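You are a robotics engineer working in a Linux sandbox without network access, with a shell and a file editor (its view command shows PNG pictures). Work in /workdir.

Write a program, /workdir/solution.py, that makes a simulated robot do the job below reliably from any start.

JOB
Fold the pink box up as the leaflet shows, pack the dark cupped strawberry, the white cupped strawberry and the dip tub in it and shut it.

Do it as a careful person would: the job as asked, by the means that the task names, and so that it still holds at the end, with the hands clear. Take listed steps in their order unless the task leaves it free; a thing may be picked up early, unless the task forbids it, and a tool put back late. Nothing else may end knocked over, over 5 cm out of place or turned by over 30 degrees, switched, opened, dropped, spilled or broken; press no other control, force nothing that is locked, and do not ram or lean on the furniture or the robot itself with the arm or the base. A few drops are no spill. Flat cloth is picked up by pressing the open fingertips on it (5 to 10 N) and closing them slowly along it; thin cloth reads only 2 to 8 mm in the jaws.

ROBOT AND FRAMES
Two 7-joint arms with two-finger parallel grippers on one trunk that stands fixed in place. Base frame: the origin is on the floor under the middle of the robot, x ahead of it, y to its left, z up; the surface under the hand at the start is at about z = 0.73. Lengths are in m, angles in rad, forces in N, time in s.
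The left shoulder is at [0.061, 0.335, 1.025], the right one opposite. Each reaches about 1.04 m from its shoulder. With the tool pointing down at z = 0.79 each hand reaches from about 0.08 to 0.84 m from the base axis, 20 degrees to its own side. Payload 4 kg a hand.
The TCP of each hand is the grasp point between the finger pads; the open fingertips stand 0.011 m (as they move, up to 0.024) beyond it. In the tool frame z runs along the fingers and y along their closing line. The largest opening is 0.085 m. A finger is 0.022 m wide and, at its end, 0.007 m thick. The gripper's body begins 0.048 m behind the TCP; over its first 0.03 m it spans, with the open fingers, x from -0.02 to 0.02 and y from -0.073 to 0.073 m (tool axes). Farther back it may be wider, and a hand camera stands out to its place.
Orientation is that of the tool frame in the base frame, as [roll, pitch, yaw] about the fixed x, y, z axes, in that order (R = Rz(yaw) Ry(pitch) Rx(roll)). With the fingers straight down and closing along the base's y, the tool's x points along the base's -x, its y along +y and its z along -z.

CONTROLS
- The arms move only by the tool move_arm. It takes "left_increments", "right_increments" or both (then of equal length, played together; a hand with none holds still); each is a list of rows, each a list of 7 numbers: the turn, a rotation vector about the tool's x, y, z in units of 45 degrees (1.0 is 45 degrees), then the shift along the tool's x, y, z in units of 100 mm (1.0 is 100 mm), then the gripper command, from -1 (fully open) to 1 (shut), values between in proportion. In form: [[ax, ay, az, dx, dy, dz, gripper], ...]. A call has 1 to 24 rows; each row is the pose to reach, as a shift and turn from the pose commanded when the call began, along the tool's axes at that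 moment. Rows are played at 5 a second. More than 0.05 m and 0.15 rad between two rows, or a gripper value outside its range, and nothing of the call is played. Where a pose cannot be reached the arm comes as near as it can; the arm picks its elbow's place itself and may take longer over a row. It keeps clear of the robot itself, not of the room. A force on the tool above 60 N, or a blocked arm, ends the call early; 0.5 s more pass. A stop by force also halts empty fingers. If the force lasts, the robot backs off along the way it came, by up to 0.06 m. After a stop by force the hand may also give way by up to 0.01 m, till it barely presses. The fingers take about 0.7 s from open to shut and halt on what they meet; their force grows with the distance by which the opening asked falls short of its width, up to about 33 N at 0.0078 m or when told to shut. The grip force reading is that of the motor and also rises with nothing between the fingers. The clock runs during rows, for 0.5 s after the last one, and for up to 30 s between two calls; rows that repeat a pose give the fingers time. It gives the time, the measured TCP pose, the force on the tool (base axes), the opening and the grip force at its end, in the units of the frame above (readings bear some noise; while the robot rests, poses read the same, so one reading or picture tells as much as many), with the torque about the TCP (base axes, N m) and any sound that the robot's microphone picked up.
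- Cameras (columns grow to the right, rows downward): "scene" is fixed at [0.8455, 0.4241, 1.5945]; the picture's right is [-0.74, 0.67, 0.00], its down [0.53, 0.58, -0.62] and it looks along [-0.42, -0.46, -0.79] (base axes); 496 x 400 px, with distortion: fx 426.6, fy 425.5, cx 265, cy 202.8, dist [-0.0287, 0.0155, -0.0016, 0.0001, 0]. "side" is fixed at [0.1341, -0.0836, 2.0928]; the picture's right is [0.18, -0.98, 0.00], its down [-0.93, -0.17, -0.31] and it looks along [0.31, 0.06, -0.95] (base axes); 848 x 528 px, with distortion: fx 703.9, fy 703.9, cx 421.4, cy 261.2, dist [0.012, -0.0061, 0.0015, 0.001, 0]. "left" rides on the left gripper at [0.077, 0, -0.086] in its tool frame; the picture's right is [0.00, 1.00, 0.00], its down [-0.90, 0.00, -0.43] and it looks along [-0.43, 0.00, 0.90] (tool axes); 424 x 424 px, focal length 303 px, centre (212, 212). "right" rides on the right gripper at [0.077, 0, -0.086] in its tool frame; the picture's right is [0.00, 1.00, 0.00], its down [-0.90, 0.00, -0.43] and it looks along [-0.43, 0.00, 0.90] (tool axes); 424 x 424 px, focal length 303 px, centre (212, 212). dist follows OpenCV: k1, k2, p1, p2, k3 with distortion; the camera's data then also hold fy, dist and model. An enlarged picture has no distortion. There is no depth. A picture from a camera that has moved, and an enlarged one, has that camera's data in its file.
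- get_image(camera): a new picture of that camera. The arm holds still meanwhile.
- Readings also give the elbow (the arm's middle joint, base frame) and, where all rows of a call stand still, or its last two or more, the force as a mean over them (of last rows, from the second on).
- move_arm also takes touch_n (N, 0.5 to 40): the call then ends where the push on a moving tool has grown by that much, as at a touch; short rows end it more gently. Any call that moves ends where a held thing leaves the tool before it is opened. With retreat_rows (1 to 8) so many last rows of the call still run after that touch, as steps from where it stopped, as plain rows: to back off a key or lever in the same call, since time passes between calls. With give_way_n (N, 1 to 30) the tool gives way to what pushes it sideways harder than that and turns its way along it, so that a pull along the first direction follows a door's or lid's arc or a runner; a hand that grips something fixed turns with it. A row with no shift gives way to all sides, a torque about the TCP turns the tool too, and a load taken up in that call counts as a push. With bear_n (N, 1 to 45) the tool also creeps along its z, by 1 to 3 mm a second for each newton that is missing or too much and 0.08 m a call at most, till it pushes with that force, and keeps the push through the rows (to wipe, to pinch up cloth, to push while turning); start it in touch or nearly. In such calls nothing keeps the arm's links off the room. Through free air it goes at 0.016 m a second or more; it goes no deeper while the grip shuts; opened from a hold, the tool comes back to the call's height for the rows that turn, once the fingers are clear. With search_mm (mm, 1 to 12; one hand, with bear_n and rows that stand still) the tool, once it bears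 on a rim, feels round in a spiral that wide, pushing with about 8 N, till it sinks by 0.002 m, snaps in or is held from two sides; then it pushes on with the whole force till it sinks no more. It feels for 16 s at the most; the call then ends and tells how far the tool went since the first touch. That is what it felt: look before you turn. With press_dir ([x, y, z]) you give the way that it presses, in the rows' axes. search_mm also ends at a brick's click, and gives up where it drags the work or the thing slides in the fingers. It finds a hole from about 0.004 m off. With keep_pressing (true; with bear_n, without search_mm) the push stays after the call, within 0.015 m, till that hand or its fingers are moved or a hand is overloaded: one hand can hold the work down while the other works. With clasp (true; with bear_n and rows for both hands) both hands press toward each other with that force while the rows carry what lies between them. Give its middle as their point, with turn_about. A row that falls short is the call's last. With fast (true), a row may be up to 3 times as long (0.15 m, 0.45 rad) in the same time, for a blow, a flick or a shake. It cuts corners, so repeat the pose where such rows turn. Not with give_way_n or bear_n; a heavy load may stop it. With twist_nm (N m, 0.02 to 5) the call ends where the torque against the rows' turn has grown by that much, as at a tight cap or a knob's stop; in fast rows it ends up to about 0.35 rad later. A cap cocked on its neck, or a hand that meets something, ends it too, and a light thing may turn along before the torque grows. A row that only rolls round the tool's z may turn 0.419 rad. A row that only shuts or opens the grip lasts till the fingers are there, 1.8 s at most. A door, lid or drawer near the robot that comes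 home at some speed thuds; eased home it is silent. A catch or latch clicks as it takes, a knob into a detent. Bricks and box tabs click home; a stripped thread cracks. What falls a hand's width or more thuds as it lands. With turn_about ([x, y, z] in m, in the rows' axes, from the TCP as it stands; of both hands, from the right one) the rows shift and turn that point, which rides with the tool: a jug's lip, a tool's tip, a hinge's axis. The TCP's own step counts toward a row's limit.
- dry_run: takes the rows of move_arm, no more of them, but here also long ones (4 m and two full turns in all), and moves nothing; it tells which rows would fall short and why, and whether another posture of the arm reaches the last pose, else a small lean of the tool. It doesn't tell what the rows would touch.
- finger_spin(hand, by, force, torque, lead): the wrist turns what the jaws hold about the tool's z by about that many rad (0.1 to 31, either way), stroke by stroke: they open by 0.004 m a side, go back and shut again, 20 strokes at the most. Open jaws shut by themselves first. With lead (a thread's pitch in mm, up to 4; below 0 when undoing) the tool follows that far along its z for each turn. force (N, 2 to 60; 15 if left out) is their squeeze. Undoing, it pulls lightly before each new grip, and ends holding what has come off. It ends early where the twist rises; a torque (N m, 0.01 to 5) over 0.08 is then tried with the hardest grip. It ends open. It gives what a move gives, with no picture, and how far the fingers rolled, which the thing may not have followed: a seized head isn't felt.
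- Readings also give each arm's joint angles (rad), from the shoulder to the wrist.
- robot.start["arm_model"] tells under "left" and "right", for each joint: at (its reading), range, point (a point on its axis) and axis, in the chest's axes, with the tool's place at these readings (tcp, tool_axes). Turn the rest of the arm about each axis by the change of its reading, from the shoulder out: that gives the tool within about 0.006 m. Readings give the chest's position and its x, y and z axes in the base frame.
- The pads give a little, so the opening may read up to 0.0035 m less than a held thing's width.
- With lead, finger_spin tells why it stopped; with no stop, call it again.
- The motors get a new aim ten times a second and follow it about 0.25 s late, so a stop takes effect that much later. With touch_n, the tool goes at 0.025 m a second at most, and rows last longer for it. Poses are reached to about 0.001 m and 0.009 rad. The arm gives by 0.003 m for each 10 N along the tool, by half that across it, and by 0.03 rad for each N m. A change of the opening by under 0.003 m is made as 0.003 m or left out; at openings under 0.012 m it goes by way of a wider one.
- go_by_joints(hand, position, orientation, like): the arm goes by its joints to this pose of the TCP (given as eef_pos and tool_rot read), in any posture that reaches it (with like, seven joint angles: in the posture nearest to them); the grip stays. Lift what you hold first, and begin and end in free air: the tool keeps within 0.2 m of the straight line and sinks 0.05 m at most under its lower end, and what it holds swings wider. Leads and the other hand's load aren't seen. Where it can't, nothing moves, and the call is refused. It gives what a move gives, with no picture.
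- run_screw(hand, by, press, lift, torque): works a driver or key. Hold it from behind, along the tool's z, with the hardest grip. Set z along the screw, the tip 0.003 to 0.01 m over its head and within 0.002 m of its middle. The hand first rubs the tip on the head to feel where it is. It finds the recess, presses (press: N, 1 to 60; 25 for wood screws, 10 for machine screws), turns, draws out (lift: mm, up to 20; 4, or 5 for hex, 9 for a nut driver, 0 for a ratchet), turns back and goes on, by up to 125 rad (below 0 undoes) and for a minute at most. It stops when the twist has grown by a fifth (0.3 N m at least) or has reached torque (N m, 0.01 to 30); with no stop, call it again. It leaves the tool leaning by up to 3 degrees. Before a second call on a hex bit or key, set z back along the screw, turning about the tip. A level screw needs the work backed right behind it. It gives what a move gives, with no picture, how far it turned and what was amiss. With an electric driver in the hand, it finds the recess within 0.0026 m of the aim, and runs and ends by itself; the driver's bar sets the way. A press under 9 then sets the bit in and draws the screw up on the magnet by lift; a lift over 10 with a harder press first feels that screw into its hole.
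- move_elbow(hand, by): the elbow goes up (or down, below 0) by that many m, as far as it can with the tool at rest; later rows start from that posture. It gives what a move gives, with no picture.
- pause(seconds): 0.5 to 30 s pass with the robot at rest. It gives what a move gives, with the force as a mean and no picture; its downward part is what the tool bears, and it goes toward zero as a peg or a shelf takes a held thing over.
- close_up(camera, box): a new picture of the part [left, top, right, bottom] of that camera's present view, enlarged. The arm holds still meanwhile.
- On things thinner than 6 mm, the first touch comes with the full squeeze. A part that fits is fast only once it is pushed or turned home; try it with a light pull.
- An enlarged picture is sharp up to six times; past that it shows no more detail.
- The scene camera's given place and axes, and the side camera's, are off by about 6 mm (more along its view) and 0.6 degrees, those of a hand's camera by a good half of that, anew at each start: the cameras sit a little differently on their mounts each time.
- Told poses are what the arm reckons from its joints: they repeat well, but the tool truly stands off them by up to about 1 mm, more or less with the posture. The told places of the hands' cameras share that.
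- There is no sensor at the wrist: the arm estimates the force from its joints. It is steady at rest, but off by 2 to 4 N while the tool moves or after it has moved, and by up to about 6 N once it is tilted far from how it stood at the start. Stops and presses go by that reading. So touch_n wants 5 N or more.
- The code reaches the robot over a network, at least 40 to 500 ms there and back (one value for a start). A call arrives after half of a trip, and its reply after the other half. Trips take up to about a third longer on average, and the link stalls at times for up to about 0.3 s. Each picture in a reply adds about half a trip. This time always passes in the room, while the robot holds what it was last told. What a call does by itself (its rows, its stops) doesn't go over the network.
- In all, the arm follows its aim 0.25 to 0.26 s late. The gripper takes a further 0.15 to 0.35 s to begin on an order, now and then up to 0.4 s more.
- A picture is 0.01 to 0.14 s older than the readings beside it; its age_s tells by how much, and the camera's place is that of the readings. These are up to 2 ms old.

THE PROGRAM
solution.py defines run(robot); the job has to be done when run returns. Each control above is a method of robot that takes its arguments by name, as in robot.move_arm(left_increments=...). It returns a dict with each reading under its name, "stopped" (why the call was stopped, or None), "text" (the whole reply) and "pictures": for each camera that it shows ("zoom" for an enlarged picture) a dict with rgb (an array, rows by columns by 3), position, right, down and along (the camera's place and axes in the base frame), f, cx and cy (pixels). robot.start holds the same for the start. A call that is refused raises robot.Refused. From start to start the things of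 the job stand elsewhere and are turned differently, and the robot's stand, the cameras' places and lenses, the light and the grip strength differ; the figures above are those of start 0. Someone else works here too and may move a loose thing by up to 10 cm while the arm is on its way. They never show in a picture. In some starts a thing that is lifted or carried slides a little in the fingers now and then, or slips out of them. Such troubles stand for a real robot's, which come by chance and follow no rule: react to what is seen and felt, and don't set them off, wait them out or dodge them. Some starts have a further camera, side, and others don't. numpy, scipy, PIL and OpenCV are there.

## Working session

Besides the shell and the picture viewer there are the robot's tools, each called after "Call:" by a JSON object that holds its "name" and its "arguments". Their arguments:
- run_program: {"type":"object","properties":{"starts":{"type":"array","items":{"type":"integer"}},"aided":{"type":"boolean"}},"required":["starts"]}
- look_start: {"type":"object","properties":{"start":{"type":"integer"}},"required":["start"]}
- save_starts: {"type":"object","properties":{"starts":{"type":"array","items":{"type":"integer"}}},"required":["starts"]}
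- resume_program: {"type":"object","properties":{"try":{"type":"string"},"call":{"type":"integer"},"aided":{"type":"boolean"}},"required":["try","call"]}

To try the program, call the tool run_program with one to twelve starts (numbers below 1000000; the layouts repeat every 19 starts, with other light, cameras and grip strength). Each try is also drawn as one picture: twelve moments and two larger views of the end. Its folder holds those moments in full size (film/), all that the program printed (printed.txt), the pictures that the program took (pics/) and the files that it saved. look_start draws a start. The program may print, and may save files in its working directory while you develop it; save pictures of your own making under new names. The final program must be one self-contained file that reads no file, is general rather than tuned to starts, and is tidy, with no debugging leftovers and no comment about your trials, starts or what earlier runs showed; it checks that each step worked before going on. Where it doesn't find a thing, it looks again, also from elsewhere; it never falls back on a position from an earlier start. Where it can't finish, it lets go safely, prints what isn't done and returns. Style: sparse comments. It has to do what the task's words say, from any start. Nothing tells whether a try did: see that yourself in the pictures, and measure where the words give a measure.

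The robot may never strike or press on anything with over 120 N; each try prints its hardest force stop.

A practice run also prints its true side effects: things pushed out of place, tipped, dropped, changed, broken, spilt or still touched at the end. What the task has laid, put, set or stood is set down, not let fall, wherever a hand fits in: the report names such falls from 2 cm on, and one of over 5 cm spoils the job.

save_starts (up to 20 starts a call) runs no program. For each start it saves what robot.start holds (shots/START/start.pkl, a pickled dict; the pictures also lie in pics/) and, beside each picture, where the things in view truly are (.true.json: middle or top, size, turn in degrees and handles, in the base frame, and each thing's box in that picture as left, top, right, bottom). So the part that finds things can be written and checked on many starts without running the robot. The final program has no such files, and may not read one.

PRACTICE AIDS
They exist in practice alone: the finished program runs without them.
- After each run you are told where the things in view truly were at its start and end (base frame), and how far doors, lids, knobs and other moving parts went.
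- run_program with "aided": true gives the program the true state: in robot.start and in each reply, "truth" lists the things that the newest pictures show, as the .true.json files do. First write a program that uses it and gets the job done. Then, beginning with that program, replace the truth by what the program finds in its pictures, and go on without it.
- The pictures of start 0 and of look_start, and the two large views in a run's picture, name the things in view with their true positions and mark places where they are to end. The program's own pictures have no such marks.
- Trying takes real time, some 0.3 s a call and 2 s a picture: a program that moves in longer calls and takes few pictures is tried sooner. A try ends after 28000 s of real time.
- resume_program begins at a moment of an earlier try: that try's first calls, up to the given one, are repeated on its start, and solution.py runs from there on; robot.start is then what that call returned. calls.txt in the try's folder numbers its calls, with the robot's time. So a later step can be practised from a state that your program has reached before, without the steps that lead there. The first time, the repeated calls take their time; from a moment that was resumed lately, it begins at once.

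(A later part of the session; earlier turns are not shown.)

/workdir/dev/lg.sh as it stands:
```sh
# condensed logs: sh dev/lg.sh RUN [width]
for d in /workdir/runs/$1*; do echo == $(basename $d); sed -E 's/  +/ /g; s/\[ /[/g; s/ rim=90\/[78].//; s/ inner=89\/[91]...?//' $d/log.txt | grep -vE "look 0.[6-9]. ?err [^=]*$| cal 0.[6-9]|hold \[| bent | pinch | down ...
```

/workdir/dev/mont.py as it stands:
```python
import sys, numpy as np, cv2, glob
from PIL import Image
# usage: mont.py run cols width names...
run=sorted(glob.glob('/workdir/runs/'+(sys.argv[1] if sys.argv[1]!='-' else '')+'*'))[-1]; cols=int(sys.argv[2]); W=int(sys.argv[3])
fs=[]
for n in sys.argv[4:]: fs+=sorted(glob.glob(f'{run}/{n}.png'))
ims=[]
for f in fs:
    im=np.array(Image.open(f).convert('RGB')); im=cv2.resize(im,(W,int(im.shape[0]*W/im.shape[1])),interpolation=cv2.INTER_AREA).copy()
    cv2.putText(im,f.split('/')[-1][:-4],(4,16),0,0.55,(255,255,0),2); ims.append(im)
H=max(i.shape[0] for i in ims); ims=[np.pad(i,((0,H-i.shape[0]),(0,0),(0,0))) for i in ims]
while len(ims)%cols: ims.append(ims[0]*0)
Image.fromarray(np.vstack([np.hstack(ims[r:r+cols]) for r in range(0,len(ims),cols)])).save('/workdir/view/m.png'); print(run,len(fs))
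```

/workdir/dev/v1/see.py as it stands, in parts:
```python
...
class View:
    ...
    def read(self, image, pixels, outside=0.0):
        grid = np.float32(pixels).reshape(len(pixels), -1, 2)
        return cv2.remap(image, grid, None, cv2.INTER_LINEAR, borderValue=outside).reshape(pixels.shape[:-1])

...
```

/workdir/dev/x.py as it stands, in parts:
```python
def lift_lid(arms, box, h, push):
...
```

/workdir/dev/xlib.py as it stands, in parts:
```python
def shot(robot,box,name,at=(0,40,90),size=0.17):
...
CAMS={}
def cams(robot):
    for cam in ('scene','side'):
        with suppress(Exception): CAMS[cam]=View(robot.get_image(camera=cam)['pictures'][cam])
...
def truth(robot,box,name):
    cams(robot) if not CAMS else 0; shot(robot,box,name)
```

```bash
cd /workdir; cat dev/job.py dev/plan.py dev/dbg.py dev/xlib.py dev/x.py dev/b.sh
```

```text
ROOM = Frame(0, 0, 0)
OTHER = {'left': 'right', 'right': 'left'}
# Places to look from: u, v, heading of the camera, height.
BEHIND, BEFORE, OVER_LID, OVER_BOX = (0, 130, 450, 210), (0, -110, 270, 210), (0, 290, 450, 210), (0, -30, 270, 210)
SURVEY = ((500, -330, 270, 310), (570, -270, 340, 290), (400, -330, 250, 290), (620, -290, 290, 270), (440, -120, 310, 300))
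# Name, finder, width, height of the fingertips on it, place in the box.
THINGS = (('the dark strawberry', find_berries, 41.6, 10, (50, 14)),
          ('the white strawberry', find_berries, 41.6, 10, (-50, 14)),
          ('the dip tub', find_tubs, 48, 14, (0, -12)))
OPEN, TUCKED, SHUT = ({'back': back, 'lid': lid, 'left wing': wings, 'right wing': wings}
                      for back, lid, wings in ((45, 20, 58), (90, 60, 89), (90, 90, 89)))


class Job:
    def __init__(self, robot):
        self.robot, self.arms = robot, Arms(robot)
        self.box = self.room = self.placed = self.held_at = None
        self.angles = {}
        self.mounts = {h: np.zeros(6) for h in HANDS}

    def tries(self, what, count=4):
        yield from range(count)
        raise Stuck(what)

    def attempt(self, move, *args):
        """Runs a move; if it is halted, opens the fingers a little and draws the working hands up."""
        arms = self.arms
        try:
            return move(*args) or False
        except Halt as why:
            print('Halted:', why)
            free = [h for h in HANDS if h not in arms.pressing]
            for h in free:
                p, R, _ = arms.aim[h]
                w = min(85, arms.opening(h) + 12 * (arms.last[h + '_gripper_force'] > 3))
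                with suppress(Halt):
                    arms.move(**{h: [(p, R, w)]})
                    arms.move(step=10, **{h: [in_reach(h, (p + (0, 0, 0.03), R, w))]})
            return None

    def view(self, h, frame, spot):
        u, v, head, z = spot
        self.arms.go(min(z + 40, 230), **{h: frame.pose((u, v, z), head, w=85)})
        return View(self.robot.get_image(camera=h)['pictures'][h], self.mounts[h])

    def park(self, h):
        self.arms.go(260, **{h: ROOM.pose((420, 420, 290), 420, w=85) if h == 'left' else ROOM.pose((420, -300, 280), 300, w=85)})

    def find_blank(self):
        """Finds the flat blank, and with it how each hand's camera sits on its mount."""
        views = seen = [View(picture) for picture in self.robot.start['pictures'].values()]
        spots = {'left': ((0, -80, 270, 160), (0, 230, 270, 200), (0, 230, 450, 140)),
                 'right': ((0, 90, 430, 160), (0, -100, 430, 200), (0, -110, 270, 140))}
        self.box = search(views, Frame(0.48, 0.03, 0), {}, 220, range(-48, 49, 8))
        self.park('right')
        for h in HANDS:
            for _ in self.tries('the blank is not found'):
                self.mounts[h][:] = 0
                views = [self.view(h, self.box, spot) for spot in spots[h]]
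                rough = search(views, self.box, {}, 112, range(-24, 25, 8))
                self.box, _, share = fit(views, rough, {}, mounts=[self.mounts[h]], spans=(16, 8, 4, 3))
                self.report('cal', share)
                if share > 0.5:
                    seen = seen + views
                    break
                views = [views[-1], View(self.robot.get_image(camera='scene')['pictures']['scene'])]
                self.box = search(views, Frame(0.48, 0.03, 0), {}, 220, range(-48, 49, 8))
            if h == 'left':
                self.arms.go(200, left=self.box.pose((0, 330, 210), 450, w=85))
        self.room = room_map(seen, self.box)

    def make_room(self):
        for _ in range(5):
            goal = best_place(self.room, self.box)
            if not goal:
                break
            let_go(self.arms)
            if self.attempt(slide, self.arms, self.box, goal) is not None:
                self.box = goal
            self.look('left', BEHIND)
        self.placed = self.box

    def look(self, h, spot, *guesses):
        """Finds the box anew, and measures the creases of whichever guess at their new angles fits best."""
        for n in self.tries('the box is not found again'):
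            view, fits = self.view(h, self.box, spot + vec(0, 0, 0, 25 * n)), []
            for guess in guesses or [{}]:
                expected = {**self.angles, **guess}
                rough = search([view], self.box, expected, 112, range(-24, 25, 8))
                fits += [measure(view, place, expected, guess) for place in (self.box, fit([view], rough, expected, spans=(16, 8, 4))[0])]
            box, angles, share = max(fits, key=lambda found: found[2])
            moved = apart(box, self.box)
            if share > 0.3:
                self.box, self.angles = box, angles
            self.report('look', share, *guesses)
            if share > 0.45 and moved < 25 or share > 0.3 and moved < 4:
                return view

    def steady(self, h, at, lean, spot, expect={}):
        """Has h hold the card down at a place, which the other hand checks from spot."""
        for _ in self.tries('the box cannot be held down'):
            if h not in self.arms.pressing or np.linalg.norm(self.box.local(self.held_at)[:2] - at) > 8:
                let_go(self.arms)
                self.look(OTHER[h], spot, expect)
                if apart(self.box, self.placed) > 30 and self.angles.get('back', 0) < 6:
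                    self.make_room()
                    self.look(OTHER[h], spot)
                if self.attempt(hold, self.arms, self.box, h, at, 90 if h == 'left' else 270, lean) is None:
                    let_go(self.arms)
                    continue
                self.held_at = self.box.world((*at, 0))
                self.report('hold', self.box.R.T @ self.arms.force(h))
            self.look(OTHER[h], spot, expect)
            if np.linalg.norm(self.box.local(self.held_at)[:2] - at) <= 8:
                return

    def crease(self, name, rests, held, hinge, out, length, head, bend, push):
        """Bends a flat panel so far that it springs back to the first of the angles in rests."""
        self.steady('right', *held)
        for n in self.tries(f'the {name} does not stay up'):
            flat = self.angles.get(name, 0) < 18
            self.attempt(raise_panel, self.arms, self.box, 'left', hinge, out, length, head, bend, flat * (push + n), n % 2)
            self.steady('right', *held, rests)
            if self.angles[name] > rests[name] - (2 if 'side' in name else 10):
                return

    def raise_sides(self):
        for su, side in SIDES.items():
            rests = {side + ' side': 90, side + ' back ear': -35, side + ' front ear': -35}
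            self.crease(side + ' side', rests, ((su * 15, -40), (0, -25), BEHIND), (su * 91.5, 35), (su, 0), 49.3, 90, 171, 12.5)

    def turn_ears(self):
        for h, sv, end, held in (('left', 1, 'back', ((0, -40), (0, -25), BEHIND)), ('right', -1, 'front', ((0, 32), (0, 25), BEFORE))):
            self.steady(OTHER[h], *held)
            for su in (sv, -sv):
                side, ear = SIDES[su] + ' side', f'{SIDES[su]} {end} ear'
                for _ in self.tries(f'the {ear} does not stay in'):
                    self.attempt(turn_ear, self.arms, self.box, h, su, sv, 180 - sv * 90, -75)
                    self.steady(OTHER[h], *held, {side: 84, ear: 90})
                    if self.angles[ear] > 60:
                        break
        for su in (1, -1):
            side = SIDES[su] + ' side'
            for n in self.tries(f'the {side} does not stand upright'):
                self.attempt(nudge_side, self.arms, self.box, 'right', su, 2 * n)
                self.steady('left', *held, {side: 91})
                if self.angles[side] > 87 - n:
                    break

    def lock_front(self):
        held = ('left', (0, 32), (0, 25), BEFORE)
        for n in self.tries('the front wall does not stay up'):
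            self.attempt(raise_front, self.arms, self.box, 'right', 7.5 + n)
            self.steady(*held, {'front': 45})
            if self.angles['front'] > 35:
                break
        for _ in self.tries('the front wall does not lock', 3):
            self.attempt(roll_front, self.arms, self.box, 'right')
            home = self.attempt(press_rim, self.arms, self.box, 'right') or self.attempt(press_rim, self.arms, self.box, 'right')
            self.angles.update(rim=90 * home, inner=89 * home)
            self.steady(*held, {'front': 89})
            if home and self.angles['front'] > 80:
                break

    def crease_lid(self):
        for su, side in SIDES.items():
            wing = side + ' wing'
            self.crease(wing, {wing: 48}, ((15, 160), (0, -22), OVER_LID), (su * 87, 225), (su, 0), 41.5, 90, 102, 14)
        self.crease('flap', {'flap': 88}, ((-25, 190), (-10, -22), (10, 285, 270, 210)), (40, 269), (0, 1), 40, 360, 158, 13)

    def open_lid(self):
        held = ('right', (0, -35), (0, -25))
        self.steady(*held, (0, 200, 450, 210))
        for _ in self.tries('the lid does not stay up', 3):
            if self.angles.get('back', 0) < 6:
                self.attempt(lift_lid, self.arms, self.box, 'left')
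            self.attempt(raise_lid, self.arms, self.box, 'left')
            self.steady(*held, (0, 300, 450, 270), {'back': 45, 'lid': 16})
            if self.angles['back'] > 33:
                break
        let_go(self.arms)
        self.park('left')

    def inside(self, thing, margin=0):
        return (abs(self.box.local(thing.o)[:2]) < vec(95, 80) - margin).all()

    def contents(self):
        view = self.look('right', OVER_BOX)
        found = {find_berries: find_berries(view, self.box, 76, 0.55), find_tubs: find_tubs(view, self.box, 76)}
        return {finder: [t for t in things if self.inside(t, 20)] for finder, things in found.items()}

    def survey(self, finder, spot):
        """The things outside the box that show at the same place from two viewpoints, as prints on the leaflet do not."""
        middle = Frame(spot[0] / 1000, spot[1] / 1000 + 0.06, 0)
        seen = [t for t in finder(self.view('right', ROOM, spot), middle, 230) if not self.inside(t)]
        self.report('survey', [(t.o[:2] * 1000).round().tolist() for t in seen])
        if not seen:
            return []
        toward = bearing(np.mean([t.o for t in seen], 0) - middle.o)
        again = finder(self.view('right', ROOM, spot + vec(cosd(toward), sind(toward), 0, 0) * 80), seen[0], 170)
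        self.report('again', [(t.o[:2] * 1000).round().tolist() for t in again])
        return [t for t in again if any(apart(t, other) < 6 for other in seen)]

    def hover(self, finder, count):
        """Brings the open hand over the first of count things, looking again till it lies where it was seen."""
        for n, spot in enumerate(SURVEY):
            found = self.survey(finder, spot)
            for _ in range(3 * (len(found) >= count or n > 2)):
                if not found:
                    break
                thing = found[0]
                middle = bearing(thing.o - SHOULDER['right']) - 55
                yaw = middle + (0, 40, -40)[n % 3] if finder is find_tubs else (thing.yaw - middle + 90) % 180 - 90 + middle
                thing = Frame(thing.x, thing.y, yaw)
                found = sorted(finder(self.view('right', thing, (-25, 0, 0, 90)), thing, 45), key=lambda t: apart(t, thing))
                self.report('item', found, thing)
                if found and apart(found[0], thing) < 10:
                    twist = 0 if finder is find_tubs else (found[0].yaw - thing.yaw + 90) % 180 - 90
                    return Frame(found[0].x, found[0].y, thing.yaw + twist)

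    def free_place(self, wanted, taken):
        """The place in the box nearest to the wanted one where thing and fingers have room."""
        places = np.mgrid[-56:57:2, -24:27:2].reshape(2, -1).T
        room = np.min([np.ones(len(places))] + [np.hypot(*((places - self.box.local(t.o)[:2]) / (53, 65)).T) for t in taken], 0)
        return Frame(*self.box.world((*places[np.argmax(room - np.hypot(*(places - wanted).T) / 1000)], 0))[:2], self.box.yaw)

    def pack(self):
        contents = self.contents()
        for i, (name, finder, width, z, wanted) in enumerate(THINGS):
            packed, left = (sum(t[1] is finder for t in part) for part in (THINGS[:i], THINGS[i:]))
            for _ in self.tries(name + ' is not in the box'):
                thing = self.hover(finder, left)
                if thing:
                    self.attempt(carry, self.arms, thing, self.free_place(wanted, sum(contents.values(), [])), width, z)
                contents = self.contents()
                self.report('packed', [self.box.local(t.o)[:2] for t in sum(contents.values(), [])])
                if len(contents[finder]) > packed:
                    break

    def shut(self):
        arms, spot = self.arms, (0, -90, 270, 210)
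        for _ in self.tries('the wings are not tucked in', 3):
            arms.go(250, right=self.box.pose((-130, -60, 250), 340))
            self.attempt(tuck_wings, arms, self.box, self.angles['back'], self.angles['lid'])
            arms.go(250, left=self.box.pose((130, 200, 250), 380))
            self.look('right', spot, TUCKED, OPEN)
            if self.angles['back'] + self.angles['lid'] > 135:
                break
            arms.go(250, right=self.box.pose((-130, -160, 250), 340))
            self.look('left', (0, 300, 450, 270), OPEN)
        for _ in self.tries('the lid is not shut', 3):
            self.attempt(shut_lid, arms, self.box)
            self.look('left', (0, 170, 450, 170), SHUT, TUCKED)
            if self.angles['lid'] > 86 and min(self.angles['left wing'], self.angles['right wing']) > 45:
                break

    def report(self, *args):
        pass


def run(robot):
    job = Job(robot)
    steps = [('find the blank', job.find_blank), ('make room', job.make_room), ('raise the sides', job.raise_sides), ('turn the ears in', job.turn_ears),
             ('lock the front wall', job.lock_front), ('crease wings and flap', job.crease_lid), ('raise the lid', job.open_lid),
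             ('pack the box', job.pack), ('shut the box', job.shut)]
    try:
        while steps:
            steps[0][1]()
            steps.pop(0)
    except (Stuck, Halt, robot.Refused) as why:
        print(f'Stopped: {why}. Not done: {", ".join(name for name, _ in steps)}.')
    job.attempt(let_go, job.arms)
    for h in HANDS:
        job.attempt(job.park, h)


# Where the wrists come nearest to and farthest from their shoulders while they work on the box.
WRISTS = {'left': ((-117, 225, 330), (-135, 70, 330), (0, 475, 270), (200, 25, 410)),
          'right': ((-135, -70, 330), (140, -90, 340), (15, 37, 310))}


def room_map(views, box):
    """How far (mm) each place, in 4 mm cells from (0, -600), lies from the nearest that is not known to be bare table."""
    cells = np.stack(np.meshgrid(np.arange(250), np.arange(300), [0]), -1)[:, :, 0] * 0.004 + (0, -0.6, TABLE)
    bare = np.uint8(np.any([view.read(view.card, view.project(cells)) < -0.9 for view in views], 0))
    for outline in faces({}, vec(0, 0, 1000)):
        cv2.fillConvexPoly(bare, np.int32((box.world(outline)[:, :2] + (0, 0.6)) * 250 + 0.5), 1)
    bare = cv2.morphologyEx(cv2.medianBlur(bare, 3), cv2.MORPH_CLOSE, np.ones((5, 5)))
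    return (cv2.distanceTransform(bare, cv2.DIST_L2, 5) - cv2.distanceTransform(1 - bare, cv2.DIST_L2, 5)) * 4


def best_place(room, box):
    """A place near the box's own with room for the fingers all round and both arms in reach; None if its own will do."""
    rim = np.concatenate([np.linspace(a, b, int(np.linalg.norm(a - b) / 25), endpoint=False)
                          for o in faces({}, vec(0, 0, 1000)) for a, b in zip(o, np.roll(o, 1, 0))])
    weight = np.where(rim[:, 0] < -80, 0.03, 0.5)

    def cost(frame, shifts):
        cells = np.float32((frame.world(rim)[:, :2] + shifts[:, None, :2] + (0, 0.6)) * 250)
        total = np.maximum(32 - cv2.remap(room, cells, None, cv2.INTER_LINEAR), 0) ** 2 @ weight
        for h, points in WRISTS.items():
            far = np.linalg.norm(frame.world(points) + shifts[:, None] - SHOULDER[h], axis=2) * 1000
            total += (4 * np.maximum(298 - far, 0) ** 2 + 0.3 * np.maximum(far - 695, 0) ** 2).sum(1)
        return total + (shifts ** 2).sum(1) * 1e4 + 0.1 * (frame.yaw - box.yaw) ** 2

    steps = np.arange(-0.14, 0.141, 0.008)
    shifts = np.stack(np.meshgrid(steps, steps, [0]), -1).reshape(-1, 3)
    frames = [Frame(box.x, box.y, yaw) for yaw in range(-15, 26, 5)]
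    costs = np.array([cost(frame, shifts) for frame in frames])
    i, j = np.unravel_index(np.argmin(costs), costs.shape)
    print('   place', round(cost(box, np.zeros((1, 3)))[0]), round(costs[i, j]), shifts[j, :2] * 1000, frames[i].yaw)
    if cost(box, np.zeros((1, 3)))[0] > costs[i, j] + 400:
        return Frame(*(box.o + shifts[j])[:2], frames[i].yaw)


import pickle, builtins
from PIL import Image
np.set_printoptions(precision=1, suppress=True, linewidth=170)
def print(*a):
    with open('log.txt','a') as f: builtins.print(*a,file=f)
    if str(a[0]).startswith(('Stopped','Halted')): builtins.print(*a)
KNOWN=('stops so far','time','left','right','chest')
def _note(self):
    for l in self.last['text'].split('\n'):
        if (not l.startswith(KNOWN) or 'hand' in l[:12]) and 'hardest press' not in l: print('   >>',self.last['time'],l[:110])
Arms.note=_note
PIV={'pink box back wall':(0,76.5),'pink box front wall':(0,-76.5),'pink box left side':(-91.5,0),'pink box right side':(91.5,0)}
def true_box(truth,prev=None):
    A=[];Bq=[]
    th={t['name']:t for t in truth}
    for n,q in PIV.items():
        if n in th: A.append(q); Bq.append(th[n]['pivot'][:2])
    if 'pink box' in th: A.append((0,0)); Bq.append(th['pink box']['centre'][:2])
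    for n,q in (('pink box lid',125.8),('pink box lid flap',269)):
        if n in th and abs(th[n]['pivot'][2]-0.7315)<0.002: A.append((0,q)); Bq.append(th[n]['pivot'][:2])
    if len(A)<2: return prev
    A=np.array(A)/1000;Bq=np.array(Bq); a=A-A.mean(0); b=Bq-Bq.mean(0)
    yaw=np.arctan2((a[:,0]*b[:,1]-a[:,1]*b[:,0]).sum(),(a*b).sum())
    c=Bq.mean(0)-turn(z=np.degrees(yaw))[:2,:2]@A.mean(0)
    return Frame(c[0],c[1],np.degrees(yaw))
def snap(): pass
NAMES={'front wall':'front','wall top':'rim','inner wall':'inner','back wall':'back','lid flap':'flap','left lid wing':'left wing','right lid wing':'right wing'}
def short(n): return ''.join(w[0] for w in n.split()) if ' ' in n else n
LAST={}; NV=[0]
_view=Job.view
def view_(self,h,frame,spot):
    get=self.robot.get_image
    class R:
        def get_image(_,camera):
            r=get(camera=camera); LAST['truth']=r.get('truth'); NV[0]+=1
            pickle.dump(dict(pic=dict(r['pictures'][camera]),hand=h,truth=r.get('truth'),mount=self.mounts[h].copy(),angles=dict(self.angles),box=self.box and (self.box.x,self.box.y,self.box.yaw),time=r.get('time')),open(f'v{NV[0]:03d}.pkl','wb'))
            return r
    robot=self.robot; self.robot=R()
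    try: return _view(self,h,frame,spot)
    finally: self.robot=robot
Job.view=view_
def report_(self,what,*a):
    T=LAST.get('truth') or []; head=f"{self.arms.last['time']:.0f} v{NV[0]} {what}"
    if what in('look','cal'):
        tb=true_box(T); ta={NAMES.get(t['name'][9:],t['name'][9:]):t['now'] for t in T if 'now' in t}
        e=np.r_[tb.local(self.box.o)[:2],self.box.yaw-tb.yaw] if tb else ''
        ex=a[1] if len(a)>1 else {}
        mv=np.r_[LAST['b'].local(self.box.o)[:2],self.box.yaw-LAST['b'].yaw] if 'b' in LAST else np.zeros(3); LAST['b']=self.box
        print(head,f'{a[0]:.2f}',f'MOVED {mv}' if abs(mv).max()>5 else '','err',e,' '.join(f"{short(n)}={self.angles.get(n,0):.0f}/{ta.get(n,np.nan):.0f}" for n in PANELS if n in ex or abs(ta.get(n,self.angles.get(n,0))-self.angles.get(n,0))>4))
    elif what=='item':
        things=[t for t in T if 'straw' in t['name'] or 'dip' in t['name']]
        for f in a[0][:1]:
            if things:
                t=min(things,key=lambda t:np.linalg.norm(f.o[:2]-t['centre'][:2])); print(head,t['name'],'err',f.local(t['centre'])[:2],round((f.yaw-t['yaw'])%180-90),'step',round(apart(f,a[1]),1))
            else: print(head,f.o*1000,round(f.yaw),'step',round(apart(f,a[1]),1))
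        if not a[0]: print(head,'none')
    else: print(head,*a)
Job.report=report_
_go=Arms.go
def go_(self,*a,**k):
    _go(self,*a,**k)
    for h in HANDS:
        if h in k and np.linalg.norm(self.pose(h)[0]-self.aim[h][0])>0.0018: print('   trim',h,(self.pose(h)[0]-self.aim[h][0])*1000)
Arms.go=go_
def shot(robot,box,name,at=(0,40,90),size=0.17):
    out=[]
    for cam in ('scene','side'):
        if cam not in CAMS: continue
        v=CAMS[cam]; c=v.project(box.world(at)); r=size*v.picture['f']/np.linalg.norm(box.world(at)-v.eye)
        H,W=v.card.shape
        res=robot.close_up(camera=cam,box=[int(max(0,c[0]-r)),int(max(0,c[1]-r)),int(min(W,c[0]+r)),int(min(H,c[1]+r))])
        Image.fromarray(np.asarray(res['pictures']['zoom']['rgb'],np.uint8)).save(f'{name}_{cam}.png')
        T=res.get('truth') or []
        tb=true_box(T)
        print('   ',name,cam,np.r_[box.local(tb.o)[:2],tb.yaw-box.yaw] if tb else '',' '.join(f"{short(t['name'][9:])}={t['now']:.0f}" for t in T if 'now' in t and any(k in t['name'] for k in ('lid','back wall','side'))))
CAMS={}
def cams(robot):
    for cam in ('scene','side'):
        with suppress(Exception): CAMS[cam]=View(robot.get_image(camera=cam)['pictures'][cam])
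def restore(robot,run,n):
    job=Job(robot)
    for i in range(1,n+1):
        d=pickle.load(open(f'/workdir/runs/{run}/v{i:03d}.pkl','rb')); job.mounts[d['hand']][:]=d['mount']
    job.box=Frame(*d['box']); job.angles=d['angles']
    return job
def truth(robot,box,name):
    cams(robot) if not CAMS else 0; shot(robot,box,name)
def lift_lid(arms, box, h, push):
    out, length, low = vec(0, 1), 232.5, -1.3

    def pad(r, z, tilt, w=75.0):
        return box.pose((0, 76.5 + r, z + 7 * sind(tilt) - 0.6), 360, out * tilt, w, out * w / 2)

    arms.go(**{h: pad(length + 5, 50, 4.5)})
    arms.lower(h, pad(length + 5, 6, 4.5))
    arms.move(step=5, **{h: [pad(length + 4, low + 0.6, 4.5), pad(length + 1, low, 4.5)] + [pad(length - 4, low, 4.5)] * 2})
    edge = arms.tip(h, box)[1] - 76.5 + 37.5
    print('   edge', round(edge, 1), box.R.T @ arms.force(h), arms.tip(h, box))
    for A in (np.arange(0,6.1),np.arange(8,17,2),np.arange(18,31,2),np.arange(32,47,2)):
        way=[]
        for a in A:
            r = edge - push - np.interp(a, (0, 20), (0, 4))
            way.append(pad(r * cosd(a), low + r * sind(a), 4.5))
        arms.move(step=10, **{h: way}); print('   lift',a,box.R.T @ arms.force(h)); truth(arms.robot,box,f'l{a:.0f}')
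    arms.wait(2)
    arms.move(step=14, **{h: [pad(r * cosd(a), low + r * sind(a), 4.5) for a in range(42,20,-4)]+[pad(length+10,80,4.5)]})
    truth(arms.robot,box,'l99')

def raise_lid(arms, box, h):
    def behind(wall, lid, lean):
        m = min(lean, 90 - wall - lid)
        v, z = on_lid(wall, lid, 183.2, -1.5) - 22 * vec(sind(m), cosd(m))
        return box.pose((0, v, max(z, 4 + 22 * sind(lean))), 90, (0, lean), off=(0, -11))

    arms.go(150, **{h: box.pose((0, 325, 20), 90, (0, 35), off=(0, -11))})
    arms.move(step=16, **{h: [behind(a, 8, np.interp(a, (10, 50, 90), (35, 20, 10))) for a in range(2, 91, 4)]})
    truth(arms.robot,box,'r1')
    arms.move(step=14, **{h: [behind(90, a, 10) for a in range(12, 37, 4)]})
    arms.wait(4); truth(arms.robot,box,'r2')
    way = [behind(90 - a, 36 - a / 2, 10) for a in range(8, 49, 8)]
    arms.move(step=24, **{h: way + [box.pose((0, 270, 230), 90, (0, 10))] * 2})

def run(robot):
    job=restore(robot,'064_start3013',25); job.placed=job.box; arms=job.arms
    held = ('right', (-35, -32), (0, -25))
    job.steady(*held, (0, 200, 450, 210))
    lift_lid(arms,job.box,'left',5)
    raise_lid(arms,job.box,'left')
    job.steady(*held, (0, 300, 450, 290), {'back': 45, 'lid': 16})
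    print(job.box.x,job.box.y,job.box.yaw,job.angles)
cd /workdir; cat dev/core.py dev/see.py dev/item.py dev/plan.py dev/fold.py dev/job.py dev/dbg.py $1 > solution.py; python3 -m py_compile solution.py; date +%T
```

```bash
cd /workdir; cat dev/see.py dev/item.py; ls; ls start0/pics
```

```text
def band(v0, v1, half0, half1=None):
    half1 = half1 or half0
    return [(-half0, v0), (half0, v0), (half1, v1), (-half1, v1)]


# The blank as it lies flat: name -> (parent, a point on the crease, direction away from it, outline).
PANELS = {
    'base': (None, (0, 0), (0, 1), band(-76.5, 76.5, 91.5)),
    'front': ('base', (0, -76.5), (0, -1), band(-76.5, -125.7, 93)),
    'rim': ('front', (0, -125.7), (0, -1), band(-125.7, -132.4, 89.5)),
    'inner': ('rim', (0, -132.4), (0, -1), band(-132.4, -180.5, 89, 86)),
    'back': ('base', (0, 76.5), (0, 1), band(76.5, 125.8, 91.5)),
    'lid': ('back', (0, 125.8), (0, 1), band(125.8, 269, 87)),
    'flap': ('lid', (0, 269), (0, 1), band(269, 309, 81.5, 70.5)),
}
SIDES = {-1: 'left', 1: 'right'}
for su, name in SIDES.items():
    PANELS[name + ' side'] = ('base', (su * 91.5, 0), (su, 0), (band(-73.2, 73.2, 24.65) + vec(116.15, 0)) * (su, 1))
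    for sv, end, ear in ((-1, 133.2, ' front ear'), (1, 129.7, ' back ear')):
        outline = vec((94.5, 73.2), (139.3, 73.2), (139.3, end - 19), (129.3, end), (94.5, end))
        PANELS[name + ear] = (name + ' side', (0, sv * 73.2), (0, sv), outline * (su, sv))
    outline = vec((87, 131), (95, 133), (102, 137), (110, 145), (118, 156), (128.5, 176), (128.5, 246), (87, 261))
    PANELS[name + ' wing'] = ('lid', (su * 87, 0), (su, 0), outline * (su, 1))


def faces(angles, eye):
    """Outlines (box frame) of the panels' faces that an eye sees, with the creases at these angles."""
    placed, outlines = {None: (np.eye(3), vec(0, 0, 1.5))}, []
    for name, (parent, crease, out, outline) in PANELS.items():
        R, t = placed[parent]
        if angles.get(name):
            fold = turn(out[1] * angles[name], -out[0] * angles[name])
            R, t = R @ fold, t + R @ (np.eye(3) - fold)[:, :2] @ crease
        placed[name] = R, t
        points = np.asarray(outline) @ R[:, :2].T + t
        outlines.append(points + 1.5 * R[:, 2] * np.sign((eye - points[0]) @ R[:, 2]))
    return outlines


class View:
    """A picture, with the error of its camera's mount (mm, degrees; camera axes)."""

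    def __init__(self, picture, mount=None):
        self.picture, self.mount = picture, np.zeros(6) if mount is None else mount
        self.eye = np.array(picture['position'])
        self.axes = np.array([picture[k] for k in ('right', 'down', 'along')])
        rgb = np.asarray(picture['rgb'], np.float32)
        self.red, self.light = rgb[..., 0] - rgb[..., 1], np.log(rgb.mean(2) + 8)
        r, g, b = np.moveaxis(np.log(cv2.GaussianBlur(rgb, (0, 0), 1.3) + 8), 2, 0)
        self.green, self.redness = np.log(rgb[..., 1] + 16), np.log((rgb[..., 0] + 16) / (rgb[..., 1] + 16))
        magenta, lit = (r + b) / 2 - g, g > np.log(45)
        magenta -= np.percentile(cv2.blur(magenta, (7, 7))[lit], 2)
        # 1 on the pink card, -1 on the table, 0 on what may hide either.
        self.card = np.float32((magenta > 0.2) & (r > np.log(55))) - ((magenta < 0.06) & lit)

    def project(self, points):
        c = self.picture
        q = (points - self.eye) @ self.axes.T @ turn(*self.mount[3:]).T + self.mount[:3] / 1000
        x, y = np.moveaxis(q[..., :2] / np.maximum(q[..., 2:], 0.02), -1, 0)
        if c.get('dist') is not None:
            r2 = np.minimum(x * x + y * y, 1)
            x, y = vec(x, y) * (1 + r2 * (c['dist'][0] + r2 * c['dist'][1]))
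        return np.stack([c['f'] * x + c['cx'], c.get('fy', c['f']) * y + c['cy']], -1) - 0.5

    def read(self, image, pixels, outside=0.0):
        grid = np.float32(pixels).reshape(len(pixels), -1, 2)
        return cv2.remap(image, grid, None, cv2.INTER_LINEAR, borderValue=outside).reshape(pixels.shape[:-1])

    def cover(self, box, angles):
        mask = np.zeros(self.card.shape, np.uint8)
        for outline in faces(angles, box.local(self.eye)):
            cv2.fillConvexPoly(mask, np.int32(self.project(box.world(outline)) * 16), 1, shift=4)
        return np.float32(cv2.morphologyEx(mask, cv2.MORPH_CLOSE, np.ones((5, 5))))

    def mismatch(self, box, angles):
        """How many pixels show table where the model is, or card where it is not, away from its edge."""
        cover = cv2.blur(self.cover(box, angles), (5, 5))
        return np.sum((cover > 0.99) & (self.card < 0)) + np.sum((cover < 0.01) & (self.card > 0))

    def edges(self, box, angles, span):
        """Pairs points on the model's silhouette with the card's edge within span pixels."""
        outlines = faces(angles, box.local(self.eye))
        corners = np.concatenate(outlines)
        first = np.cumsum([0] + [len(o) for o in outlines])
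        ends = np.concatenate([np.roll(np.arange(a, b), -1) for a, b in zip(first, first[1:])])
        mix = []
        for i, j in enumerate(ends):
            n = int(np.linalg.norm(corners[j] - corners[i]) / 7)
            mix += [np.bincount((i, j), (1 - t, t), len(corners)) for t in (np.arange(n) + 0.5) / max(n, 1)]
        mix = np.array(mix)
        at = self.project(box.world(mix @ corners))
        start = np.argmax((mix > 0) & (mix[:, ends] > 0), 1)
        along = self.project(box.world(corners[ends[start]])) - self.project(box.world(corners[start]))
        along /= np.linalg.norm(along, axis=1, keepdims=True) + 1e-9
        cover = self.cover(box, angles)
        normal = along[:, ::-1] * (1, -1)
        side = self.read(cover, at - 2.5 * normal, np.nan) - self.read(cover, at + 2.5 * normal, np.nan)
        keep = np.abs(side) > 0.9
        mix, at, along, normal = mix[keep], at[keep], along[keep], normal[keep] * np.sign(side[keep, None])
        if not keep.any():
            return mix, at, normal, 0
        steps = np.arange(-span - 1, span + 1.1, 0.5)
        line = at[:, None] + steps[:, None] * normal[:, None]
        red = np.mean([self.read(self.red, line + k * along[:, None], np.nan) for k in range(-2, 3)], 0)
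        drop = np.nan_to_num(red[:, :-4] - red[:, 4:])
        peak = np.argmax(drop, 1)
        weight = np.maximum(drop - drop.max(1, keepdims=True) / 2, 0) * (abs(np.arange(drop.shape[1]) - peak[:, None]) <= 3)
        found = at + normal * (weight @ steps[2:-2] / (weight.sum(1) + 1e-9))[:, None]
        good = (drop.max(1) > 8) & (self.read(self.card, found - 3 * normal) > 0.5) & (self.read(self.card, found + 3 * normal) < 0.5)
        return mix[good], found[good], normal[good], len(at)


def fit(views, box, angles, free=(), mounts=(), spans=(12, 6, 3)):
    """Fits the box's place, the free creases and the listed mounts to the card's edges.
    Gives place, angles and the share of the silhouette that was found where it belongs."""
    def unpack(x):
        for i, mount in enumerate(mounts):
            mount[:] = x[3 + len(free) + 6 * i:][:6]
        return (Frame(box.x + x[0] / 1000, box.y + x[1] / 1000, box.yaw + x[2]),
                {**angles, **{name: angles.get(name, 0) + a for name, a in zip(free, x[3:])}})

    def misses(x):
        frame, now = unpack(x)
        gaps = [((view.project(frame.world(mix @ np.concatenate(faces(now, frame.local(view.eye))))) - found) * normal).sum(1)
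                for view, (mix, found, normal, _) in zip(views, pairs)]
        return np.concatenate(gaps)

    def cost(x):
        gaps = misses(x) * 4 / span
        return np.r_[np.sign(gaps) * np.sqrt(np.log1p(gaps ** 2)) * span / 4, x / spread]

    spread = np.r_[30, 30, 10, [5] * len(free), [4, 4, 4, 0.4, 0.4, 0.4] * len(mounts)]
    x = np.concatenate([np.zeros(3 + len(free)), *mounts])
    for span in spans:
        pairs = [view.edges(*unpack(x), span) for view in views]
        x = least_squares(cost, x, x_scale=spread, max_nfev=12).x
    hits = np.split(np.abs(misses(x)) < 1.5, np.cumsum([len(p[0]) for p in pairs]))
    return (*unpack(x), min(hit.sum() / max(p[3], 40) for hit, p in zip(hits, pairs)))


def search(views, around, angles, far, yaws):
    """The place within far mm and these turns where the model covers most card and least table."""
    points, chance = [], np.random.default_rng(0)
    for o in faces(angles, vec(0, 0, 1000)):
        for b, c in zip(o[1:], o[2:]):
            count = round(np.linalg.norm(np.cross(b - o[0], c - o[0])) / 400)
            points += list(chance.dirichlet((1, 1, 1), count) @ (o[0], b, c))
    for shifts, turns in ((np.arange(-far, far + 1, 14.0), yaws), (np.arange(-12, 13, 3.0), np.arange(-6, 7, 2))):
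        grid = np.stack(np.meshgrid(shifts, shifts, [0]), -1).reshape(-1, 1, 3) / 1000
        frames = [Frame(around.x, around.y, around.yaw + a) for a in turns]
        score = np.array([sum(v.read(v.card, v.project(f.world(points) + grid)).sum(1) for v in views) for f in frames])
        i, j = np.unravel_index(np.argmax(score), score.shape)
        around = Frame(*(around.o + grid[j, 0])[:2], frames[i].yaw)
    return around


def measure(view, box, angles, names):
    """As fit, but first tries each named crease at all its angles, with a leaning to the one expected."""
    for name in names:
        def merit(a):
            return -view.mismatch(box, {**angles, name: a}) - 1.5 * abs(a - angles[name])

        angles = {**angles, name: max(np.arange(-70 if 'ear' in name else 0, 111, 5.0), key=merit)}
    return fit([view], box, angles, list(names))


def blur(image, sigma):
    return cv2.GaussianBlur(image, (0, 0), sigma)


def shifted(image, x, y):
    return cv2.warpAffine(image, np.float32([[1, 0, -x], [0, 1, -y]]), image.shape[::-1], borderValue=np.nan)


def top_view(view, image, around, z, far):
    """The picture laid on the plane at height z, one pixel a millimetre."""
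    steps = np.arange(-far, far + 1.0)
    return view.read(image, view.project(around.world(np.stack(np.meshgrid(steps, steps, [z]), -1)[:, :, 0])), np.nan)


def peak(score, around):
    row, column = np.unravel_index(np.argmax(np.nan_to_num(score)), score.shape)
    far = len(score) // 2
    return Frame(*around.world((column - far, row - far, 0))[:2], around.yaw), score[row, column], (row, column)


def find_tubs(view, around, far):
    """Finds the tub's pale lid by its edge and the red ring that is printed on it."""
    def rings(image, radii):
        top = blur(top_view(view, image, around, 35, far + 28), 0.8)
        return np.array([[shifted(top, r * cosd(a), r * sind(a)) for a in range(0, 360, 15)] for r in radii])

    def stands_out(step, inside, outside, grain):
        return np.clip(step / (abs(inside - outside) + abs(inside - np.roll(inside, 1, 0)) + grain), -1, 1).mean(0)

    inside, on, outside, beyond = rings(view.green, (15.5, 18.5, 21.5, 27))
    score = 0.35 * stands_out((inside + outside) / 2 - on, inside, outside, 0.01) + 0.3 * stands_out(outside - beyond, inside, outside, 0.05)
    inside, on, outside = rings(view.redness, (15.5, 18.5, 21.5))
    tub, best, _ = peak(blur(score + 0.35 * stands_out(on - np.maximum(inside, outside), inside, outside, 0.008), 0.6), around)
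    return [tub] if best > 0.34 else []


def ovals(view, around, far, yaws):
    """How much of a cup's oval about each place is darker within than without, or of another tint."""
    light, red, card = (top_view(view, image, around, 18, far + 32) for image in (view.green, view.redness, view.card))
    light, body, ground, sign = blur(light, 0.8), blur(red, 2.5), blur(red, 1.2), np.where(blur(card, 1.5) > 0.5, -1.0, 1.0)

    def step(yaw, a):
        def at(image, r):
            return shifted(image, *(turn(z=yaw) @ ((26 + r) * cosd(a), (21 + r) * sind(a), 0))[:2])

        return np.clip(np.maximum((at(light, 2) - at(light, -2)) / 0.5, (at(body, -5) - at(ground, 3)) * at(sign, 5) / 0.2), 0, 1)

    return blur(np.max([np.mean([step(yaw, a) for a in range(0, 360, 15)], 0) for yaw in yaws], 0), 1)[32:-32, 32:-32]


def find_berries(view, around, far, least=0.63):
    """The cupped berries in sight, darkest first; each frame's x runs along its berry, across the stripes."""
    score, found = ovals(view, around, far, range(0, 180, 30)), []
    radius, tubs = np.hypot(*np.mgrid[-32:33, -32:33]), find_tubs(view, around, far + 20)
    for _ in range(8):
        berry, best, (row, column) = peak(score, around)
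        cv2.circle(score, (int(column), int(row)), 30, 0, -1)
        if not best > least - 0.07:
            break
        light, red = (blur(top_view(view, image, berry, 30, 32), 0.8) for image in (view.green, view.redness))
        slopes = [(dx + 1j * dy)[radius < 14] for dy, dx in (np.gradient(light / 4), np.gradient(red))]
        grain = sum((s * s / (abs(s * s) + 1e-4)).mean() for s in slopes) / 2
        if not abs(grain) > 0.19 or any(apart(tub, berry) < 32 for tub in tubs):
            continue
        berry = Frame(berry.x, berry.y, berry.yaw + np.angle(grain, deg=True) / 2)
        berry, best, _ = peak(ovals(view, berry, 8, [0]), berry)
        darkness = 5 * red[radius < 14].mean() - np.median(light[radius < 14]) + np.nanmedian(light[radius > 30])
        if best > least:
            found.append((-darkness, len(found), berry))
    return [berry for *_, berry in sorted(found)]
__pycache__
dev
pics
runs
shots
solution.py
start0
view
000_left.json
000_left.png
000_right.json
000_right.png
000_scene.json
000_scene.png
000_side.json
000_side.png
```

```bash
cd /workdir; ls -lt view | head -40; ls runs | tail -20; sh dev/lg.sh 068 2>/dev/null | head -40; ls runs/068*/
```

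```text
total 13636
-rw-r--r-- 1 agent agent 1199272 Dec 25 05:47 m.png
-rw-r--r-- 1 agent agent  914955 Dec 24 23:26 r_l2.png
-rw-r--r-- 1 agent agent  713901 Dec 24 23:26 r_l1.png
-rw-r--r-- 1 agent agent  790258 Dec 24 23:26 t2.png
-rw-r--r-- 1 agent agent  844909 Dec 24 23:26 t.png
-rw-r--r-- 1 agent agent 2069303 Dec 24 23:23 all_right.png
-rw-r--r-- 1 agent agent 2146676 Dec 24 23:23 all_left.png
-rw-r--r-- 1 agent agent 2219879 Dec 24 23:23 all_scene.png
-rw-r--r-- 1 agent agent 3044658 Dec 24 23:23 all_side.png
061_start39
061_start41
061_start42
061_start44
062_start31
063_start31
064_start1015
064_start123456
064_start2005
064_start3013
064_start40009
064_start50004
064_start60020
064_start700010
064_start800027
064_start900004
065_start700010
066_start3013
067_start700010
068_start3013
== 068_start3013
 lift 6.0 [1.7 6.2 1. ]
 l6 scene [0.5 -1.8 -0. ] lf=1 ls=92 lid=4 rlw=0 llw=0 rs=92 bw=2
 l6 side [0.5 -1.8 -0. ] lf=1 ls=92 lid=4 rlw=0 llw=0 rs=92 bw=2
 lift 16 [1.8 8.3 1.6]
 l16 scene [0.5 -1.9 0.1] lf=4 ls=92 lid=12 rlw=0 llw=0 rs=92 bw=6
 l16 side [0.5 -1.9 0.1] lf=4 ls=92 lid=12 rlw=0 llw=0 rs=92 bw=6
 lift 30 [1.7 4.6 3.2]
 l30 scene [0.5 -2.1 0.1] lf=6 ls=92 lid=27 rs=92 rlw=0 llw=0 bw=7
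 l30 side [0.5 -2.3 -0.1] lf=6 ls=92 lid=27 rs=92 rlw=0 llw=0 bw=7
 lift 46 [-1.1 -0.3 0.8]
 l46 scene [0.5 -2.3 -0. ] ls=92 rs=92 bw=0 lid=8 lf=1 rlw=0
 l46 side [0.5 -2.3 -0. ] ls=92 rs=92 bw=0 lid=8 lf=1 rlw=0
 l99 scene [0.5 -2.3 -0. ] ls=92 lf=1 lid=8 rs=92 bw=0 llw=0
 l99 side [0.5 -2.3 -0. ] ls=92 lf=1 lid=8 rs=92 bw=0 rlw=0
 r1 scene [0.7 -2.3 0.1] lf=2 ls=92 lid=59 rs=92 bw=48 rlw=0
 r1 side [0.7 -2.3 0.1] lf=2 ls=92 lid=58 rs=92 bw=48 rlw=0
 r2 scene [0.7 -2.3 0.1] lf=2 ls=92 lid=73 rs=92 bw=57 llw=0
 r2 side [0.7 -2.3 0.1] lf=2 ls=92 lid=73 rs=92 bw=57 llw=0
439 v3 look 0.66 back=30/27 lid=36/38
0.5124899689189095 0.10739905384777512 -2.3221578640036324 {'left side': np.float64(91.78857167252706), 'left 
calls.txt
film
film.png
l16_scene.png
l16_side.png
l30_scene.png
l30_side.png
l46_scene.png
l46_side.png
l6_scene.png
l6_side.png
l99_scene.png
l99_side.png
log.txt
pics
printed.txt
r1_scene.png
r1_side.png
r2_scene.png
r2_side.png
solution.py
v001.pkl
v002.pkl
v003.pkl
```

```bash
cd /workdir; ls runs | head -12; for r in runs/001* runs/002* runs/003*; do echo $r; ls $r $r/pics | head -30; done
```

```text
002_start0
003_start0
004_start0
005_start0
006_start0
007_start0
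008_start0
009_start0
010_start0
011_start0
012_start0
013_start0
runs/001*
runs/002_start0
runs/002_start0:
box.png
box2.png
box3.png
calls.txt
film
film.png
leaf.png
leaf_a.png
leaf_b.png
leaf_c.png
pics
printed.txt
solution.py
tray.png
tray2.png

runs/002_start0/pics:
000_left.json
000_left.png
000_right.json
000_right.png
000_scene.json
000_scene.png
000_side.json
000_side.png
001_zoom.json
001_zoom.png
002_zoom.json
002_zoom.png
runs/003_start0
runs/003_start0:
calls.txt
film
film.png
l0.pkl
l0.png
l1.pkl
l1.png
l2.pkl
l2.png
l3.pkl
l3.png
l4.pkl
l4.png
pics
printed.txt
s_all.pkl
s_all.png
s_back.pkl
s_back.png
s_front.pkl
s_front.png
sc.pkl
sc.png
sc1.pkl
sc1.png
sc2.pkl
sc2.png
solution.py
ls: cannot access 'runs/001*': No such file or directory
ls: cannot access 'runs/001*/pics': No such file or directory
```

View /workdir/runs/002_start0/leaf.png

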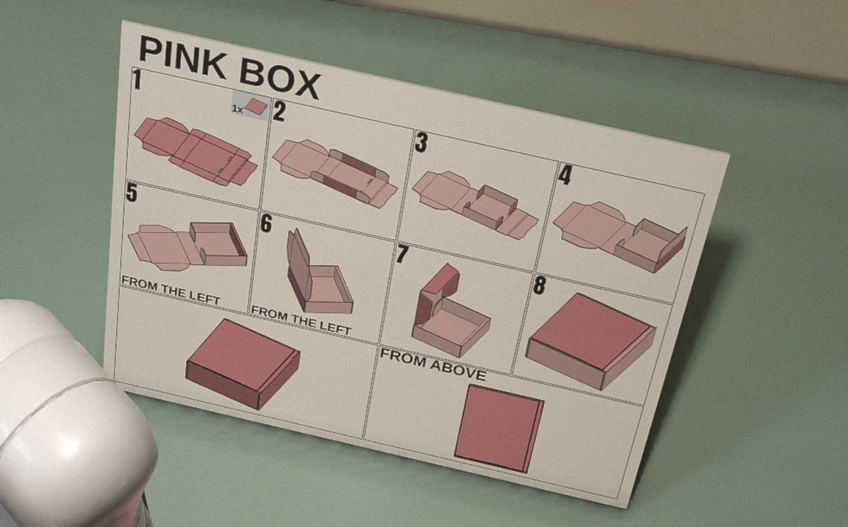

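```bash
cd /workdir; python3 dev/mont.py 068 3 500 'l30_scene.png' 'r1_scene.png' 'r2_scene.png' 'l30_side.png' 'r1_side.png' 'r2_side.png'
```

```text
Traceback (most recent call last):
  File "/workdir/dev/mont.py", line 11, in <module>
    H=max(i.shape[0] for i in ims); ims=[np.pad(i,((0,H-i.shape[0]),(0,0),(0,0))) for i in ims]
ValueError: max() iterable argument is empty
```

```bash
cd /workdir; cat dev/mont.py; python3 - <<'E'
import re
s=open('dev/x.py').read()
s=s.replace("r = edge - push - np.interp(a, (0, 20), (0, 4))","r = edge - push")
s=s.replace("(np.arange(0,6.1),np.arange(8,17,2),np.arange(18,31,2),np.arange(32,47,2))","(np.arange(0,4.1),np.arange(5,9,1),np.arange(10,15,2),np.arange(16,21,2),np.arange(22,31,2),np.arange(32,41,2))")
s=s.replace("range(42,20,-4)","range(36,16,-4)")
s=s.replace("lift_lid(arms,job.box,'left',5)","lift_lid(arms,job.box,'left',4)")
open('dev/x.py','w').write(s)
s=open('dev/xlib.py').read()
s=s.replace("for cam in ('scene','side'):\n        if cam not in CAMS: continue","for cam in which:\n        if cam not in CAMS: continue").replace("size=0.17):","size=0.17,which=('scene',)):")
s=s.replace("def truth(robot,box,name):\n    cams(robot) if not CAMS else 0; shot(robot,box,name)","def truth(robot,box,name,**k):\n    cams(robot) if not CAMS else 0; shot(robot,box,name,**k)")
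open('dev/xlib.py','w').write(s)
E
sh dev/b.sh "dev/xlib.py dev/x.py"
```

```text
import sys, numpy as np, cv2, glob
from PIL import Image
# usage: mont.py run cols width names...
run=sorted(glob.glob('/workdir/runs/'+(sys.argv[1] if sys.argv[1]!='-' else '')+'*'))[-1]; cols=int(sys.argv[2]); W=int(sys.argv[3])
fs=[]
for n in sys.argv[4:]: fs+=sorted(glob.glob(f'{run}/{n}.png'))
ims=[]
for f in fs:
    im=np.array(Image.open(f).convert('RGB')); im=cv2.resize(im,(W,int(im.shape[0]*W/im.shape[1])),interpolation=cv2.INTER_AREA).copy()
    cv2.putText(im,f.split('/')[-1][:-4],(4,16),0,0.55,(255,255,0),2); ims.append(im)
H=max(i.shape[0] for i in ims); ims=[np.pad(i,((0,H-i.shape[0]),(0,0),(0,0))) for i in ims]
while len(ims)%cols: ims.append(ims[0]*0)
Image.fromarray(np.vstack([np.hstack(ims[r:r+cols]) for r in range(0,len(ims),cols)])).save('/workdir/view/m.png'); print(run,len(fs))
05:50:06
```

Call:
{"name": "resume_program", "arguments": {"try": "064_start3013", "call": 144, "aided": true}}

```text
start 3013: the program ran to its end; ended at 437 s after 39 calls; force stops 0; side effects: berry box is still touched; picture: runs/069_start3013/film.png
truly, at the start (base frame, m): pink box middle [0.513, 0.109, 0.731], turned -2.0 degrees; dark cupped strawberry middle [0.663, -0.223, 0.752], turned -4.0 degrees; pink box inside top [0.513, 0.111, 0.733], turned -2.0 degrees; white cupped strawberry middle [0.593, -0.218, 0.752], turned -4.0 degrees; dip tub middle [0.523, -0.213, 0.749], turned -94.0 degrees; pink box back wall middle [0.516, 0.21, 0.731], turned to -0.0 degrees (shut 90.0, open 0.0); pink box lid middle [0.52, 0.306, 0.731], turned to 0.0 degrees (shut 90.0, open 0.0); pink box left back ear middle [0.4, 0.214, 0.731], turned to 0.0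 degrees (shut 90.0, open 0.0); pink box right back ear middle [0.632, 0.205, 0.731], turned to 0.0 degrees (shut 90.0, open 0.0); pink box left lid wing middle [0.414, 0.313, 0.731], turned to 0.0 degrees (shut 90.0, open 0.0); pink box left side middle [0.396, 0.113, 0.731], turned to 0.0 degrees (shut 90.0, open 0.0); pink box right lid wing middle [0.625, 0.305, 0.731], turned to 0.0 degrees (shut 90.0, open 0.0); pink box right side middle [0.629, 0.105, 0.731], turned to 0.0 degrees (shut 90.0, open 0.0); pink box lid flap middle [0.523, 0.398, 0.731], turned to 0.0 degrees (shut 90.0, open 0.0); pink box front wall middle [0.509, 0.008, 0.731], turned to -0.0 degrees (shut 90.0, open 0.0); pink box left front ear middle [0.393, 0.011, 0.731], turned to -0.0 degrees (shut 90.0, open 0.0)
truly, at the end (base frame, m): pink box middle [0.513, 0.105, 0.731], turned -2.0 degrees; dark cupped strawberry middle [0.663, -0.223, 0.752], turned -4.0 degrees; pink box inside top [0.513, 0.107, 0.733], turned -2.0 degrees; white cupped strawberry middle [0.593, -0.218, 0.752], turned -4.0 degrees; dip tub middle [0.523, -0.213, 0.749], turned -94.0 degrees; pink box inner wall middle [0.51, 0.036, 0.757], turned to 90.3 degrees (shut 90.0, open 0.0); pink box front wall middle [0.51, 0.029, 0.756], turned to 89.4 degrees (shut 90.0, open 0.0); pink box wall top middle [0.51, 0.032, 0.781], turned to 88.9 degrees (shut 90.0, open 0.0); pink box left side middle [0.422, 0.109, 0.756], turned to 91.5 degrees (shut 90.0, open 0.0); pink box left back ear middle [0.452, 0.181, 0.755], turned to 90.7 degrees (shut 90.0, open 0.0); pink box right side middle [0.603, 0.102, 0.756], turned to 91.5 degrees (shut 90.0, open 0.0); pink box back wall middle [0.517, 0.207, 0.731], turned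 to 0.0 degrees (shut 90.0, open 0.0); pink box right back ear middle [0.579, 0.176, 0.755], turned to 90.3 degrees (shut 90.0, open 0.0); pink box lid middle [0.521, 0.302, 0.735], turned to 3.0 degrees (shut 90.0, open 0.0); pink box left lid wing middle [0.415, 0.31, 0.735], turned to 0.0 degrees (shut 90.0, open 0.0); pink box right lid wing middle [0.626, 0.301, 0.735], turned to 0.0 degrees (shut 90.0, open 0.0)
truly, parts that move: pink box back wall turns from 90 (shut) to 0 (open) degrees: -0 at the start, -0 to 13.3 on the way, 0 at the end; pink box lid turns from 90 (shut) to 0 (open) degrees: 0 at the start, -0.3 to 19.3 on the way, 3 at the end; pink box left back ear turns from 90 (shut) to 0 (open) degrees: 0 at the start, 0 to 90.8 on the way, 90.7 at the end; pink box right back ear turns from 90 (shut) to 0 (open) degrees: 0 at the start, 0 to 90.3 on the way, 90.3 at the end; pink box left lid wing turns from 90 (shut) to 0 (open) degrees: 0 at the start, 0 to 0 on the way, 0 at the end; pink box left side turns from 90 (shut) to 0 (open) degrees: 0 at the start, 0 to 91.5 on the way, 91.5 at the end; pink box right lid wing turns from 90 (shut) to 0 (open) degrees: 0 at the start, 0 to 0 on the way, 0 at the end; pink box right side turns from 90 (shut) to 0 (open) degrees: 0 at the start, 0 to 91.5 on the way, 91.5 at the end
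```

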